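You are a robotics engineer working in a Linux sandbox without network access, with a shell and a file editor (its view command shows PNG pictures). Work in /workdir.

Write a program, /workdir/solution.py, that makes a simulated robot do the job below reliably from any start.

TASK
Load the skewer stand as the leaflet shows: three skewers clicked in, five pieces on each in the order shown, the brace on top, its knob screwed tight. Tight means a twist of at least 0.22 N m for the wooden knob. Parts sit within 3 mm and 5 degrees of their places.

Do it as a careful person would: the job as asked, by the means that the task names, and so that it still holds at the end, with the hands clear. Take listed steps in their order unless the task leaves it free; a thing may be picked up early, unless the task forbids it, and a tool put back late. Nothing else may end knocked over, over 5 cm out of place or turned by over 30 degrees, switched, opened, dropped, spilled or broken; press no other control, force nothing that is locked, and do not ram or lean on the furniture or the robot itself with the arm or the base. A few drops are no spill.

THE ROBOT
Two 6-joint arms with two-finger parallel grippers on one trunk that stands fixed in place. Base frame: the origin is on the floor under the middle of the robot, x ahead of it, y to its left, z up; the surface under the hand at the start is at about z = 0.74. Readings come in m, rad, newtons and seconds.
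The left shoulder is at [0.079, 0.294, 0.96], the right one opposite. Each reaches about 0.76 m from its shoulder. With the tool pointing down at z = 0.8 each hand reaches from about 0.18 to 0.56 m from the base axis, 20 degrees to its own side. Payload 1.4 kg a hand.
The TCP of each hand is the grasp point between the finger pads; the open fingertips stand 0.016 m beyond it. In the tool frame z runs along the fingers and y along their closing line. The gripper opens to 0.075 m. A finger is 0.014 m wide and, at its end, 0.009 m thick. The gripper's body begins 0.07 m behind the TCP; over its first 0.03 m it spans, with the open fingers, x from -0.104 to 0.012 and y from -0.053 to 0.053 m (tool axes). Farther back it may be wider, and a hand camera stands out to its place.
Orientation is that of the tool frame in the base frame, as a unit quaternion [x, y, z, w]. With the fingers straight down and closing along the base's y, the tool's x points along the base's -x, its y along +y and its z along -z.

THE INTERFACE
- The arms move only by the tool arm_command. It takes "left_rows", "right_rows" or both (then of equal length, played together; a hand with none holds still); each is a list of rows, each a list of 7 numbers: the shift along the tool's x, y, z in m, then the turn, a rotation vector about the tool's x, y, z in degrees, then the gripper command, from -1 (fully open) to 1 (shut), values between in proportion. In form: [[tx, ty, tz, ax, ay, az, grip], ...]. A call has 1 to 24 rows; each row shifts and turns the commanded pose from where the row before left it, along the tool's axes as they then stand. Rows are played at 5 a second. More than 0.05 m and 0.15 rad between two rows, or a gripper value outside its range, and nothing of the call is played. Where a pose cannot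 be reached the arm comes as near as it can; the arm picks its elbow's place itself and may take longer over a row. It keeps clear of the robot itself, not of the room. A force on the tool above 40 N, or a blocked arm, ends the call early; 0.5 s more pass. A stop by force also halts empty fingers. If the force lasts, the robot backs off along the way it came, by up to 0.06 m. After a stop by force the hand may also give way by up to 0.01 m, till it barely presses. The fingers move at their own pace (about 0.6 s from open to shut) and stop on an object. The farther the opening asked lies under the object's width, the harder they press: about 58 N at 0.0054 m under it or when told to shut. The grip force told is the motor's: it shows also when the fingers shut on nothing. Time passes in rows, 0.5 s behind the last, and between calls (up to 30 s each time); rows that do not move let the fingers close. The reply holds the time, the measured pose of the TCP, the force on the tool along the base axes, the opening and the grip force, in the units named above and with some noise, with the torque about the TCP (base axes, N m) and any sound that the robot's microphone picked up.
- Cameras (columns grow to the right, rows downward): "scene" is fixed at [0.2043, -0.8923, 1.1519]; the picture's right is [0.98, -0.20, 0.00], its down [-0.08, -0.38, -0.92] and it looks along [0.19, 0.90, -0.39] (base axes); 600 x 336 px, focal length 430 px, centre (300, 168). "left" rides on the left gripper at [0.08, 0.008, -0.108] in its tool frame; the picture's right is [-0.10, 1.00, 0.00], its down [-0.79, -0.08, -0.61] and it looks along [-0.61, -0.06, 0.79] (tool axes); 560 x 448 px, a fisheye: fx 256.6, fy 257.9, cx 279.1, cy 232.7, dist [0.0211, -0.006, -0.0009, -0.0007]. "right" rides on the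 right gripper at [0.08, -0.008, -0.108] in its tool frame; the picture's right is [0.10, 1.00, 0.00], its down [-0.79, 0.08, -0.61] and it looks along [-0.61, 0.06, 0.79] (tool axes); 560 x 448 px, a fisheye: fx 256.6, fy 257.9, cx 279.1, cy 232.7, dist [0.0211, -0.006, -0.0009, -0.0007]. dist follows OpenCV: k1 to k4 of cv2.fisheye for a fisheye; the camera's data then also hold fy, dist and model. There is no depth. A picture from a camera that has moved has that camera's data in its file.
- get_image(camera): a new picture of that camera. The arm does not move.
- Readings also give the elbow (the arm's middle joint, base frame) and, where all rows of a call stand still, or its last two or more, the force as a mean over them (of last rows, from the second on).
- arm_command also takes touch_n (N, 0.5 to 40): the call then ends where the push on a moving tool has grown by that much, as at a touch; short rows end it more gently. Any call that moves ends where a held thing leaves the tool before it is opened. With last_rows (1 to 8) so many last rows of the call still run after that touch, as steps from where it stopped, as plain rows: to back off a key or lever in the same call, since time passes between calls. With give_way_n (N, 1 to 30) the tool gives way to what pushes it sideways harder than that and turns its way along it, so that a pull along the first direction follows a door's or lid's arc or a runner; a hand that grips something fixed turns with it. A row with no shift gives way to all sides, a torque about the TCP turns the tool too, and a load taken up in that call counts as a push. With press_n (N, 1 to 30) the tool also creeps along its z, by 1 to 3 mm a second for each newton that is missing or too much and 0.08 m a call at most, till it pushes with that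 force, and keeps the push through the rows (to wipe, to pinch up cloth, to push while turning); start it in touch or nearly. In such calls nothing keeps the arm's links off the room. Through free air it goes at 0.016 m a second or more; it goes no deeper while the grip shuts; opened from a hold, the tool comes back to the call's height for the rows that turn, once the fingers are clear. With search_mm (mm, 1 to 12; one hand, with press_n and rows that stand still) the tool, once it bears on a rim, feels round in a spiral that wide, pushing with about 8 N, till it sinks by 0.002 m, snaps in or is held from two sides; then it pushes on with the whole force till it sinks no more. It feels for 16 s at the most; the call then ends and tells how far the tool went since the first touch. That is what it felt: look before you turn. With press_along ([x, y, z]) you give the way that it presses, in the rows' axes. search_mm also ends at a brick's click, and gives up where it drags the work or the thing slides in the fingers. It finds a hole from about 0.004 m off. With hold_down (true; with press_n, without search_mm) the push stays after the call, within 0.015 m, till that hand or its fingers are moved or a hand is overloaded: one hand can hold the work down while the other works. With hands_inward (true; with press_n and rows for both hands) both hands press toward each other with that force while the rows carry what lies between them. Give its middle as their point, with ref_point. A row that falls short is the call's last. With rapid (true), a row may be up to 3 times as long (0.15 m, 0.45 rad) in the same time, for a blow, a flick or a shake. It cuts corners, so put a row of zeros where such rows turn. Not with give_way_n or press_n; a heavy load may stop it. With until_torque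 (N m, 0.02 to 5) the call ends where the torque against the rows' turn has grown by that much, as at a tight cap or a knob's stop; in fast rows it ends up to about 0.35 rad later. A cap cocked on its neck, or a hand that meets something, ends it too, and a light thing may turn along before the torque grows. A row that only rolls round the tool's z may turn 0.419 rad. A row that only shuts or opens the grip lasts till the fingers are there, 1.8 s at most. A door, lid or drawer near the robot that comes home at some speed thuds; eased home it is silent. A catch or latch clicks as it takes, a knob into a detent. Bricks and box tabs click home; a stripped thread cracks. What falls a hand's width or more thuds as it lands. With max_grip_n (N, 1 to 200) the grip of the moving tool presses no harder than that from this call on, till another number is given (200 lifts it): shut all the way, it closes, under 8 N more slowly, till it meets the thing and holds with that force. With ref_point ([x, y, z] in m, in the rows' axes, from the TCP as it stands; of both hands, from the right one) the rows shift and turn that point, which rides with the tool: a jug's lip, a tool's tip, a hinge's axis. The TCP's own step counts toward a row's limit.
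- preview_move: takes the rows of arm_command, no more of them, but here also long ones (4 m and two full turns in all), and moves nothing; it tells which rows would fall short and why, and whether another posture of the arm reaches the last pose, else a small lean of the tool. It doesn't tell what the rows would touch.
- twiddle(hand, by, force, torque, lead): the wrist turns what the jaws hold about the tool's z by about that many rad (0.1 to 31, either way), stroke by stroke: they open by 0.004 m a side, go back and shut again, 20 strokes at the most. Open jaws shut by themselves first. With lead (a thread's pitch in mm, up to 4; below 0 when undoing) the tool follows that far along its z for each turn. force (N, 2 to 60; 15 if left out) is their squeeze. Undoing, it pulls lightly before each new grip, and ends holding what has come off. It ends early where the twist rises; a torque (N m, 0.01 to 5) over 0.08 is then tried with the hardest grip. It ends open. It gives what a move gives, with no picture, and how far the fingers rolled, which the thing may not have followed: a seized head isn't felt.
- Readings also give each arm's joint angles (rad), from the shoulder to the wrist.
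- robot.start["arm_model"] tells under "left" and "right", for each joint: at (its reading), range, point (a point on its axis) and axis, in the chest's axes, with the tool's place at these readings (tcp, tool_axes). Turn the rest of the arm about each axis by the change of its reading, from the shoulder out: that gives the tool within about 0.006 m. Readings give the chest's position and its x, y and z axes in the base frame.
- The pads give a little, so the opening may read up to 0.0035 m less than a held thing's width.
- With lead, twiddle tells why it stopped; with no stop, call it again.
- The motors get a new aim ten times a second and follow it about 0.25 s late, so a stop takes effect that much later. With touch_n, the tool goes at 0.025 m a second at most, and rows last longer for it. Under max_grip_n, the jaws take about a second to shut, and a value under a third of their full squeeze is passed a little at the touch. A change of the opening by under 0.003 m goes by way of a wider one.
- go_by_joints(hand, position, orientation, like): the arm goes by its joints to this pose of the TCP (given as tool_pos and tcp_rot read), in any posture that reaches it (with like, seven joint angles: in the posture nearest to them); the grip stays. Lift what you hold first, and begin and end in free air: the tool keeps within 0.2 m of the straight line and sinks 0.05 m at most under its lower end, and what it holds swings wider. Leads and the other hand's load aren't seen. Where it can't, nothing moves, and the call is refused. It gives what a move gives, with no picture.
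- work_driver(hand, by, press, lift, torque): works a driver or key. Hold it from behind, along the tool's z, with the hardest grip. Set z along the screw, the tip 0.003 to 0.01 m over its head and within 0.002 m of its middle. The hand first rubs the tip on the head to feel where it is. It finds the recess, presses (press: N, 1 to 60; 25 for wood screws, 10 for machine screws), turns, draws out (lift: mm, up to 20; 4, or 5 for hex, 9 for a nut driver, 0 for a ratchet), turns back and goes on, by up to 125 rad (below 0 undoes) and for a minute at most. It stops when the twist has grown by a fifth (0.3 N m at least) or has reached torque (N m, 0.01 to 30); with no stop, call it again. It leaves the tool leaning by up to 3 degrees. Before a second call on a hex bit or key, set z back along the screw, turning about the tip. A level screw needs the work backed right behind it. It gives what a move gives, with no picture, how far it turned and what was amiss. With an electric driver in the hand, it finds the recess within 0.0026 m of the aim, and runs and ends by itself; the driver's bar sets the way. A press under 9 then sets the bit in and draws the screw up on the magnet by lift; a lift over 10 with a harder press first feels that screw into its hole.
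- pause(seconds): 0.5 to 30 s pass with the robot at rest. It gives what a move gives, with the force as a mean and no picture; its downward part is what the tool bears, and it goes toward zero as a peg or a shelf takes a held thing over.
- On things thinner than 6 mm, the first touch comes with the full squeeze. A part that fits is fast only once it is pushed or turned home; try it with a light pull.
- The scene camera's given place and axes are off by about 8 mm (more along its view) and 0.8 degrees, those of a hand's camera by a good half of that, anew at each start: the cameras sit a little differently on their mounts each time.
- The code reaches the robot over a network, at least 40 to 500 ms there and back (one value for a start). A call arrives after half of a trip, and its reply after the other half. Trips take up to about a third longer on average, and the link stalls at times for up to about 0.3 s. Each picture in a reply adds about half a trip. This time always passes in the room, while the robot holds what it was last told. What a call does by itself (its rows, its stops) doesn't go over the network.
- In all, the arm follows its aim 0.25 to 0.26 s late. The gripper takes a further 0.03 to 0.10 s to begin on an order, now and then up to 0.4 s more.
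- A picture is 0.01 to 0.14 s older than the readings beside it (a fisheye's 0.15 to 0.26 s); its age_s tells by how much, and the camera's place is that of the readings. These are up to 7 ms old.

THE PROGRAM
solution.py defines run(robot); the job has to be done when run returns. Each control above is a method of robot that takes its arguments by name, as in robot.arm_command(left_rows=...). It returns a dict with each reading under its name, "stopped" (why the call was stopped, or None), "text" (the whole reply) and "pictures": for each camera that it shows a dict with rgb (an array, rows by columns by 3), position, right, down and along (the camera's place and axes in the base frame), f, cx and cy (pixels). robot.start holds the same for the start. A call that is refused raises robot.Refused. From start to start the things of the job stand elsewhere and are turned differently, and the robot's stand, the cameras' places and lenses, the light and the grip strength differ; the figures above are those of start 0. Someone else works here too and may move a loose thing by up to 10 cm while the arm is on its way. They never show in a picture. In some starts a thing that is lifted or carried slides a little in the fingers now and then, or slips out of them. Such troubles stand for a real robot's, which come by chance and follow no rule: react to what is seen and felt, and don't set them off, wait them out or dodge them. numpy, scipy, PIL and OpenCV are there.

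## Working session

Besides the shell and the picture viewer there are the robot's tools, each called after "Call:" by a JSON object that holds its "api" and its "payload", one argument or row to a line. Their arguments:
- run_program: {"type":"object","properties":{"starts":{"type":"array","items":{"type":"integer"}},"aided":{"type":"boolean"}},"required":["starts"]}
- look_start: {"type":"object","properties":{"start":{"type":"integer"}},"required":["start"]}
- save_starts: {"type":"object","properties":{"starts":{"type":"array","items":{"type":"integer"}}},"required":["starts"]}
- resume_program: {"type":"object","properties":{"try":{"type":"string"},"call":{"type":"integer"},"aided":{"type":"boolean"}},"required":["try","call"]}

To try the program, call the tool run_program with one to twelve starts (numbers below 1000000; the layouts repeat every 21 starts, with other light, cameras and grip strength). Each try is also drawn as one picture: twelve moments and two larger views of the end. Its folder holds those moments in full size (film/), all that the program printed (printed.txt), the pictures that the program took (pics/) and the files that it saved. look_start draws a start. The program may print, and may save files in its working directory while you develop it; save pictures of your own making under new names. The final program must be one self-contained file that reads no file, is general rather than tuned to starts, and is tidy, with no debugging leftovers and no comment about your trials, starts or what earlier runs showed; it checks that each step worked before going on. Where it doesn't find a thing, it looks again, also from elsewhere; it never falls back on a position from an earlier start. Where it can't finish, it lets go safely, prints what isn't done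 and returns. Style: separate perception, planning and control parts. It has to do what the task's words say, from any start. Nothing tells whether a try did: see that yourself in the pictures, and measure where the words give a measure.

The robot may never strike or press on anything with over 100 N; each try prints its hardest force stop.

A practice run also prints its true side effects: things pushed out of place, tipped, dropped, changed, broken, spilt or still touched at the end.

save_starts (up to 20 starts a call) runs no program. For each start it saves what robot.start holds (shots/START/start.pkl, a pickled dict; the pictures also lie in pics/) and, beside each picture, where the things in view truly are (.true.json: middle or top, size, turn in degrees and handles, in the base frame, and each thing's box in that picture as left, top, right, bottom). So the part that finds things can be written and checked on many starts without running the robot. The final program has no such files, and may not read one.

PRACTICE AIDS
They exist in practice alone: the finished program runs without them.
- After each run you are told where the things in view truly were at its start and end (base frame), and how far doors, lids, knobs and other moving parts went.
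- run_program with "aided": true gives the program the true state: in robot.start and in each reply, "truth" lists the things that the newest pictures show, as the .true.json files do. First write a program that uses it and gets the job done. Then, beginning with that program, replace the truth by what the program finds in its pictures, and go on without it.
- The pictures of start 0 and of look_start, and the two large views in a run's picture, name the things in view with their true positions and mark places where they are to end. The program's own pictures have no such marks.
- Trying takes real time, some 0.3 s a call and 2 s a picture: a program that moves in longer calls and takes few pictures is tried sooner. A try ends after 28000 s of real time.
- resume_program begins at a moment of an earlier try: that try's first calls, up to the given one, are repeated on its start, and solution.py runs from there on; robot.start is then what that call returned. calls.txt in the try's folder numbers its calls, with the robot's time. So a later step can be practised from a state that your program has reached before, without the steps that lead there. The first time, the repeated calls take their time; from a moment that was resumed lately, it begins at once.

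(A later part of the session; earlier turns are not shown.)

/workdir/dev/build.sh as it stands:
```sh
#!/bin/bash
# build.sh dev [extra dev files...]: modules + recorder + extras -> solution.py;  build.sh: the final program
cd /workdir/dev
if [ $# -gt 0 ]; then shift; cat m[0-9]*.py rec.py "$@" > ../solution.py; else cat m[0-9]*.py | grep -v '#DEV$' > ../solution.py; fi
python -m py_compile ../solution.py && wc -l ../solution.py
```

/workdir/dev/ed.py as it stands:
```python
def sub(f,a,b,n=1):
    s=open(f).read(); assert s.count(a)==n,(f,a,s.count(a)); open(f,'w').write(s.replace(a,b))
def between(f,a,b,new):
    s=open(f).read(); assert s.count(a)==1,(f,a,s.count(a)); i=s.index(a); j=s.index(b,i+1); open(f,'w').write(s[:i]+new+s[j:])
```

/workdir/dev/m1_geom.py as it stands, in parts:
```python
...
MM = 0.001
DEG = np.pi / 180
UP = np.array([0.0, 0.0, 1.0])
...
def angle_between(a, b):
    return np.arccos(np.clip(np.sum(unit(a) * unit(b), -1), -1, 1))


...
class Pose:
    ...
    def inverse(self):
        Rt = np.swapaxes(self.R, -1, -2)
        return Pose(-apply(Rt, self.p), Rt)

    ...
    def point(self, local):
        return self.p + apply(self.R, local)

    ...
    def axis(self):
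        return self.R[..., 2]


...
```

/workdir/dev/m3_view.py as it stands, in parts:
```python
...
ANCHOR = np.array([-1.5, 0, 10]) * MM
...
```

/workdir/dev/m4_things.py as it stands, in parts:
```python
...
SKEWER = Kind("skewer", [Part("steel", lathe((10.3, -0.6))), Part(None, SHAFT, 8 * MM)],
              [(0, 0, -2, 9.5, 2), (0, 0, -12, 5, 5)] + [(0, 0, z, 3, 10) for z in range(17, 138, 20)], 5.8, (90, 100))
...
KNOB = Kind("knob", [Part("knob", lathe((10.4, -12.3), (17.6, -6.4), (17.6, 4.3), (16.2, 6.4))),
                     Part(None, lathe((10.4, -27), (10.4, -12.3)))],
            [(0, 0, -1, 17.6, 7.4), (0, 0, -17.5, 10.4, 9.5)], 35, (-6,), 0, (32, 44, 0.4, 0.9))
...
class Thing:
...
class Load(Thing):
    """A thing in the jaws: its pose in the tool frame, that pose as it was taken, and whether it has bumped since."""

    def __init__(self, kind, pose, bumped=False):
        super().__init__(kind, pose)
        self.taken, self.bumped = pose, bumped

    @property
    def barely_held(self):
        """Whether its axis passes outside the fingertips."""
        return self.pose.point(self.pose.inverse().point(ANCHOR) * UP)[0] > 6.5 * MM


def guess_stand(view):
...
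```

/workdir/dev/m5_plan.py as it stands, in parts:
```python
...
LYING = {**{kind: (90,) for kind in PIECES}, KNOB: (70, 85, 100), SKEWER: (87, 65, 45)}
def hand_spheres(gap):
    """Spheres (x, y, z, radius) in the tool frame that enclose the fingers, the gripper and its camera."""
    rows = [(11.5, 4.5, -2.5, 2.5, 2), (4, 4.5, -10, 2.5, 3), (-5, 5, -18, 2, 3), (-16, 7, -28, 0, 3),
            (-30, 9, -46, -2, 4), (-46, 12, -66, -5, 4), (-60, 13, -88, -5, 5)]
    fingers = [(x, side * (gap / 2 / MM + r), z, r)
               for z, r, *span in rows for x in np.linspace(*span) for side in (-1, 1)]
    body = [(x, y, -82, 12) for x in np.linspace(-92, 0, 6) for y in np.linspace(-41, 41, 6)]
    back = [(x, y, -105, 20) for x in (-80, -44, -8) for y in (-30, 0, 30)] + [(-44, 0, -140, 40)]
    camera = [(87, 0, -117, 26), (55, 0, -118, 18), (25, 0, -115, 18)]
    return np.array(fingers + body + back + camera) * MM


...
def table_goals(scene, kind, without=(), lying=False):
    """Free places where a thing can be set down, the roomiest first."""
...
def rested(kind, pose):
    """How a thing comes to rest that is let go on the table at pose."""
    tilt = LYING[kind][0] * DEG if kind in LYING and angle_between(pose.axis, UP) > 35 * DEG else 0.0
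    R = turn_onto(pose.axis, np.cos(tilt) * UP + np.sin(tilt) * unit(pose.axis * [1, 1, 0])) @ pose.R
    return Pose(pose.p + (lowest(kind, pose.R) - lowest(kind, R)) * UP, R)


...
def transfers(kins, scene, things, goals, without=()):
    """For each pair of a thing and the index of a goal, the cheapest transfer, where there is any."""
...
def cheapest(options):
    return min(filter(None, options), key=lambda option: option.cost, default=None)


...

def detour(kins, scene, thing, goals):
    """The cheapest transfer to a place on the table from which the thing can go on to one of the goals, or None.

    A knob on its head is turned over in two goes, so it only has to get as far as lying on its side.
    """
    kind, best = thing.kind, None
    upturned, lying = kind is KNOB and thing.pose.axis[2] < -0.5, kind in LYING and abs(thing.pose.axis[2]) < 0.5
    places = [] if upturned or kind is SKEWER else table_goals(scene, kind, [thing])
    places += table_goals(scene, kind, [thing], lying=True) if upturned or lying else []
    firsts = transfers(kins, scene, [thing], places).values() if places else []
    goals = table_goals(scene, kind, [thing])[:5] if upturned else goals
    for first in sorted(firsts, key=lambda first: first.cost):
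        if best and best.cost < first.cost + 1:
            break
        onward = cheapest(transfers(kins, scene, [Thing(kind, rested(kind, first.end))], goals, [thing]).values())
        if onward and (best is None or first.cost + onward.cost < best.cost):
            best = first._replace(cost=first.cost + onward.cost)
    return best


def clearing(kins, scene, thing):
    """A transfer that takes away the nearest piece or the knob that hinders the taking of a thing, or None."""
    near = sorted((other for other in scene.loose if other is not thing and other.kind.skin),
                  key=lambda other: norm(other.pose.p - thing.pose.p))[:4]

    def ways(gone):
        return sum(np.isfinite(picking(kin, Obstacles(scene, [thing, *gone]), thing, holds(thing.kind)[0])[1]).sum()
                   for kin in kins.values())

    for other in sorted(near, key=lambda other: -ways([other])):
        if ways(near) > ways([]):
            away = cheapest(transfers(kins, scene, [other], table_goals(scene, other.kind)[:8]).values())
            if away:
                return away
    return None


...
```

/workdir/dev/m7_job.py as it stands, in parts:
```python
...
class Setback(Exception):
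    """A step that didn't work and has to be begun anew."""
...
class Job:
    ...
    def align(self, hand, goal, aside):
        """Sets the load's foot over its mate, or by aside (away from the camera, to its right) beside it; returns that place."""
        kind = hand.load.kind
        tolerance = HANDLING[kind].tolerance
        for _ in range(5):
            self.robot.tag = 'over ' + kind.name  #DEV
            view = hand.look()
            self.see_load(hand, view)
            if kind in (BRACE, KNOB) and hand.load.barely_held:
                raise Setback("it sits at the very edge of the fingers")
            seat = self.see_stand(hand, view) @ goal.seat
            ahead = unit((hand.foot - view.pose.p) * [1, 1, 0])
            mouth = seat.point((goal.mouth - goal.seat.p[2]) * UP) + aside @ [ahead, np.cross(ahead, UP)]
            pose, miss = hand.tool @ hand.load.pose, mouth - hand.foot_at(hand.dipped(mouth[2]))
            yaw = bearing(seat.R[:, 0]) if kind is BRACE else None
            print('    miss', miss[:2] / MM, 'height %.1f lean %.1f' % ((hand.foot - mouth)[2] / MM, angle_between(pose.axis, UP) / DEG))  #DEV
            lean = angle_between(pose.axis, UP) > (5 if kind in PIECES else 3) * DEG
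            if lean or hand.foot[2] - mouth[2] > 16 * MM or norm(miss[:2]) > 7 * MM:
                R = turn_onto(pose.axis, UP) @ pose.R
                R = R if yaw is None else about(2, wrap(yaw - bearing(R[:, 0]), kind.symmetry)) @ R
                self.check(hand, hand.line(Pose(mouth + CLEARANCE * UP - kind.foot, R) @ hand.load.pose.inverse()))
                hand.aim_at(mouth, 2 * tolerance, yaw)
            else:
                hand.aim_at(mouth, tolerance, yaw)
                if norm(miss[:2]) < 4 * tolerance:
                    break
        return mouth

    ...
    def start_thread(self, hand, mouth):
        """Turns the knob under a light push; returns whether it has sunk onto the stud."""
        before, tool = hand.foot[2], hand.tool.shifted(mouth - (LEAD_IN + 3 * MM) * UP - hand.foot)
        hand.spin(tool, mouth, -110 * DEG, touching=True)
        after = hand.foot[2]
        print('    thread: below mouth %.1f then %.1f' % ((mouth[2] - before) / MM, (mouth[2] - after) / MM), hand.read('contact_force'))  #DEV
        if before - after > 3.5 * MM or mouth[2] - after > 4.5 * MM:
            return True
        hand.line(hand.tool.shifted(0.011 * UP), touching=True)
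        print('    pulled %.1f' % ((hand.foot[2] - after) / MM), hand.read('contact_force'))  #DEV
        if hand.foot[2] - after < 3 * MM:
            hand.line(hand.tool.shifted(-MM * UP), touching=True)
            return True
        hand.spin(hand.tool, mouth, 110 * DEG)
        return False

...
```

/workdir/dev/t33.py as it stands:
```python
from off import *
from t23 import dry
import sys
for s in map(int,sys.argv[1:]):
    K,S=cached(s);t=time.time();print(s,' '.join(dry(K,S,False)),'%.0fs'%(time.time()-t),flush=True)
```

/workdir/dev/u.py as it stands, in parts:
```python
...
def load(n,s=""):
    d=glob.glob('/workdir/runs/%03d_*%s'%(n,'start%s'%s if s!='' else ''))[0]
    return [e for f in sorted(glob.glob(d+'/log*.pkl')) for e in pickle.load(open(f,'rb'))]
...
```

```bash
cd /workdir/dev; python - <<'E'
from ed import *
sub('m5_plan.py','''    rows = [(11.5, 4.5, -2.5, 2.5, 2), (4, 4.5, -10, 2.5, 3), (-5, 5, -18, 2, 3), (-16, 7, -28, 0, 3),
            (-30, 9, -46, -2, 4), (-46, 12, -66, -5, 4), (-60, 13, -88, -5, 5)]''',
'''    rows = [(11.5, 4.5, -2.5, 2.5, 2), (5, 4.5, -15, 2.5, 3), (-2, 5, -27, 2, 4), (-16, 7, -40, 0, 4),
            (-31, 9, -58, -2, 5), (-47, 12, -72, -5, 5), (-60, 13, -88, -5, 5)]''')
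between('m5_plan.py','def detour(','def clearing(','''def detour(kins, scene, thing, goals):
    """The cheapest transfer to a place on the table from which the thing can go on to one of the goals, or None.

    A knob has to stand upright before it goes on. One on its head is turned over in two goes, by way of its side.
    """
    kind, best = thing.kind, None
    upturned, lying = kind is KNOB and thing.pose.axis[2] < -0.5, kind in LYING and abs(thing.pose.axis[2]) < 0.5
    upright = [] if kind is SKEWER else table_goals(scene, kind, [thing])
    places = upright * (not upturned) + (table_goals(scene, kind, [thing], lying=True) if upturned or lying else [])
    firsts = transfers(kins, scene, [thing], places).values() if places else []
    for first in sorted(firsts, key=lambda first: first.cost):
        if best and best.cost < first.cost + 1:
            break
        put = Thing(kind, rested(kind, first.end))
        unready = kind is KNOB and put.pose.axis[2] < 0.9
        onward = cheapest(transfers(kins, scene, [put], upright[:5] if unready else goals, [thing]).values())
        if onward:
            best = cheapest([best, first._replace(cost=first.cost + onward.cost + 2 * (unready and not upturned))])
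    return best


''')
E
cat ed.py; grep -n "def clearing" -B3 -A3 m5_plan.py; ./build.sh dev; cat lib.py | head -20;  time python t33.py 0 2 7 11 14
```

```text
def sub(f,a,b,n=1):
    s=open(f).read(); assert s.count(a)==n,(f,a,s.count(a)); open(f,'w').write(s.replace(a,b))
def between(f,a,b,new):
    s=open(f).read(); assert s.count(a)==1,(f,a,s.count(a)); i=s.index(a); j=s.index(b,i+1); open(f,'w').write(s[:i]+new+s[j:])
321-    return best
322-
323-
324:def clearing(kins, scene, thing):
325-    """A transfer that takes away the nearest piece or the knob that hinders the taking of a thing, or None."""
326-    near = sorted((other for other in scene.loose if other is not thing and other.kind.skin),
327-                  key=lambda other: norm(other.pose.p - thing.pose.p))[:4]
2388 ../solution.py
import glob as _g
for _f in sorted(_g.glob('/workdir/dev/m[0-9]*.py')): exec(compile(open(_f).read(),_f,'exec'))
from u import *
import time
np.set_printoptions(suppress=True,precision=3,linewidth=200)
def setup(log):
    st=log[0][2];K={s:Kinematics(st['arm_model'][s],np.array(st['chest position'])) for s in ('left','right')};M={}
    for s in K:
        M[s]=Pose(st[s+'_tool_pos'],Rotation.from_quat(st[s+'_tcp_rot']).as_matrix()).inverse()@camera_pose(st['pictures'][s])
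    return K,M
def mkview(p,K,M):
    s=p['side'];q=np.array(p['state'][s+'_joint angles'])[K[s].joints]
    v=View(p,K[s],q,M[s],p['state'][s+'_finger_gap']);v.side=s;v.tag=p.get('tag');v.truth=p.get('truth');return v
def draw(view, items, crop=None, k=2):
    im = cv2.resize(view.image.astype(np.uint8), None, fx=k, fy=k, interpolation=cv2.INTER_CUBIC)
    for uv, col in items:
        for u in np.atleast_2d(uv):
            if np.all(np.abs(u)<5000): cv2.circle(im, (int((u[0] + .5) * k), int((u[1] + .5) * k)), 1 if k>1 else 0, col, -1)
    if crop is not None:
        x, y, r = [int(c * k) for c in crop]; im = cv2.getRectSubPix(im, (2 * r, 2 * r), (x, y))
0 r10/0.0 r10/0.0 r10/0.0 r18/1.4 l25/1.5 l32/1.6 l25/1.1 l25/1.2 r38/1.3 l25/0.6 l25/0.7 r18/1.0 r18/0.4 r25/0.4 l25/0.4 l25/0.6 l-10/1.3 l38/2.9 r10/0.1 r10/0.1 stroke ('right', 0, np.float64(3.5)) 15s
2 r25/0.3 r25/0.3 r25/0.3 l32/1.5 r32/1.6 l44/2.6 l32/1.2 l38/1.6 r44/3.7 l32/0.8 r44/1.4 l57/3.9 l32/0.6 l44/1.4 l50/2.0 r18/0.3 l38/0.8 l25/1.7 r18/0.2 r25/0.3 stroke ('right', 15, np.float64(2.4)) 16s
7 r18/0.1 r18/0.2 r25/0.3 l32/1.6 l38/1.7 r-10/2.0 l32/1.1 r38/1.2 l38/1.2 l32/0.9 l38/1.0 r44/1.2 r25/0.4 r25/0.4 l44/2.4 l38/0.7 l38/0.8 l50/1.6 r18/0.2 r18/0.3 stroke ('right', 15, np.float64(2.6)) 11s
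11 r10/0.0 r18/0.1 r18/0.1 r25/1.4 r32/1.6 l32/1.7 l32/1.1 l32/1.2 r32/2.6 l32/0.8 l-30/1.4 r-40/2.3 r32/0.6 l32/0.6 l-20/2.0 r10/0.2 r-10/0.6 l44/4.1 r10/0.1 r25/0.3 stroke ('right', 5, np.float64(3.5)) 11s
14 r18/0.1 r18/0.2 r25/0.3 l32/1.5 l32/1.6 r44/1.9 r-10/1.2 r32/1.2 l32/1.2 l32/0.8 l32/0.8 r38/1.0 l32/0.6 r38/0.8 l38/0.8 r32/0.6 l32/0.7 l25/0.7 r18/0.2 *r-38/4.8 *r32/0.8 r18/0.2 stroke ('right', 5, np.float64(3.3)) 14s
real	1m7.541s
user	1m3.731s
sys	0m3.963s
```

```bash
cd /workdir; for d in runs/018* runs/02* runs/03*; do awk -v d=$(basename $d) '/^\[/{ if (on && info!="") print d, line, "|", info; on=($0 ~ /(brace|knob) (left|right)/); line=$3; n=split($0,a," "); line=line " " a[n]; info="" } on&&/^    in hand/{ag=$NF} on&&/^    miss/{info=info " " $NF "(" ag ")"} on&&/thread:/{info=info " T" $4 ">" $6} on&&/pulled/{info=info " P" $2} on&&/lowered/{info=info " L" $2} on&&/Setback/{info=info " SETBACK"}' $d/printed.txt; done | cut -c1-220
```

```text
018_start7 brace 18 |  1.6(0.62) 2.0(0.68) 2.0(0.60) L1.7 5.0(0.61) 1.2(0.64) L-3.3 2.0(0.62) 1.8(0.62) L-3.2 3.7(0.62) 0.7(0.63) L-3.3 2.0(0.58) 0.8(0.59) L-1.6 2.0(0.59) 0.5(0.59) L-1.8 SETBACK
018_start7 brace 18 |  1.2(0.65) 1.6(0.59) L-1.6 3.5(0.60) 2.1(0.63) L25.8
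018_start7 knob 25 |  1.3(0.87) 0.3(0.68) T5.1>4.8
020_start44 brace 18 |  0.6(0.76) 0.3(0.77) L28.3
020_start44 knob 25 |  1.5(0.85) 0.8(0.85) T-0.1>5.3
020_start56 brace 18 |  0.2(0.73) 0.6(0.69) L27.6
020_start56 knob 50 |  SETBACK
020_start56 knob 32 |  1.8(0.82) 0.6(0.82) T1.0>4.9
031_start57 brace 10 |  1.5(0.67) 1.5(0.68) L29.0
031_start57 knob 18 |  2.4(0.73) 2.3(0.82) T1.4>4.9
031_start62 brace 10 |  3.5(0.73) 0.3(0.74) L27.6
031_start62 knob 18 |  2.4(0.85) 1.5(0.89) T2.7>5.2
033_start211 brace 10 |  4.8(0.67) 3.7(0.71) 3.0(0.68) 0.3(0.63) 3.4(0.73) L27.5
033_start211 knob 18 |  1.1(0.78) 1.0(0.86) T5.7>5.6
033_start213 brace 10 |  3.8(0.68) 0.4(0.64) L28.0
033_start213 knob 18 |  1.2(0.82) 1.7(0.81) T5.2>5.6
033_start218 brace 10 |  2.5(0.76) 2.0(0.77) L29.5
033_start218 knob 10 |  0.9(0.90) 0.5(0.88) T3.7>5.8
033_start46 brace 18 |  SETBACK
033_start46 brace 18 |  1.2(0.75) 0.2(0.71) L28.7
033_start46 knob 38 |  SETBACK
033_start46 knob 25 |  SETBACK
033_start46 knob -44 |  SETBACK SETBACK
033_start46 knob 25 |  SETBACK
033_start46 knob -44 |  SETBACK SETBACK
033_start46 knob 50 |  SETBACK
033_start46 knob 50 |  SETBACK
033_start46 knob 50 |  SETBACK
033_start46 knob 50 |  SETBACK
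033_start46 knob -0 |  SETBACK SETBACK
033_start46 knob -30 |  SETBACK
033_start46 knob -44 |  SETBACK SETBACK SETBACK
033_start46 knob -57 |  SETBACK
034_start215 brace 10 |  13.8(0.64) 3.7(0.62) 3.6(0.70) 2.5(0.65) L28.7
034_start215 knob 18 |  3.1(0.81) 2.0(0.92) 1.2(0.84) T4.3>5.3
034_start216 brace 10 |  2.5(0.73) 0.9(0.65) L27.6
034_start216 knob 10 |  1.2(0.84) 1.0(0.86) T5.4>5.7
034_start220 brace 18 |  2.2(0.62) 0.5(0.69) L26.5
034_start220 knob 18 |  2.0(0.86) 0.3(0.88) T5.2>4.8
034_start221 brace 10 |  1.3(0.75) 0.7(0.76) L27.2
034_start221 knob 25 |  1.1(0.82) 0.8(0.79) T3.5>3.8 P13.1 3.7(0.76) 0.7(0.77) T3.9>5.3
034_start46 brace 18 |  0.8(0.75) 0.4(0.75) L27.8
034_start46 knob 38 |  26.6(0.67) 1.5(0.69) 14.2(0.56) 15.5(0.67) 26.4(0.70) T-3.4>1.2
034_start46 knob 18 |  1.8(0.90) 0.1(0.87) T2.4>4.5
```

```bash
cd /workdir/dev; python - <<'E'
from ed import *
sub('m4_things.py','''    @property
    def barely_held(self):
        """Whether its axis passes outside the fingertips."""
        return self.pose.point(self.pose.inverse().point(ANCHOR) * UP)[0] > 6.5 * MM
''','''    @property
    def askew(self):
        """Whether its axis has slid out past the fingertips or, for the knob, whose tilt shows poorly, has pivoted."""
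        pivoted = self.kind is KNOB and angle_between(self.pose.axis, self.taken.axis) > 10 * DEG
        return pivoted or self.pose.point(self.pose.inverse().point(ANCHOR) * UP)[0] > 6.5 * MM
''')
sub('m7_job.py','''hand.load.barely_held:
                raise Setback("it sits at the very edge of the fingers")''','''hand.load.askew:
                raise Setback("it sits askew in the jaws")''')
sub('m7_job.py','''        if before - after > 3.5 * MM or mouth[2] - after > 4.5 * MM:''','''        if mouth[2] - after > (3 * MM if before - after > 3.5 * MM else 4.5 * MM):''')
E
./build.sh dev; cat ov.sh
```

```text
2389 ../solution.py
#!/bin/bash
# incidents of a run: ov.sh 034_start219
for d in "$@"; do echo "== $d"; grep -nE -B1 "^Setback|^Lost|heard: [^s]" /workdir/runs/$d/printed.txt | grep -E "Setback|Lost|heard" | cut -c1-110 | head -${N:-14}; done
```

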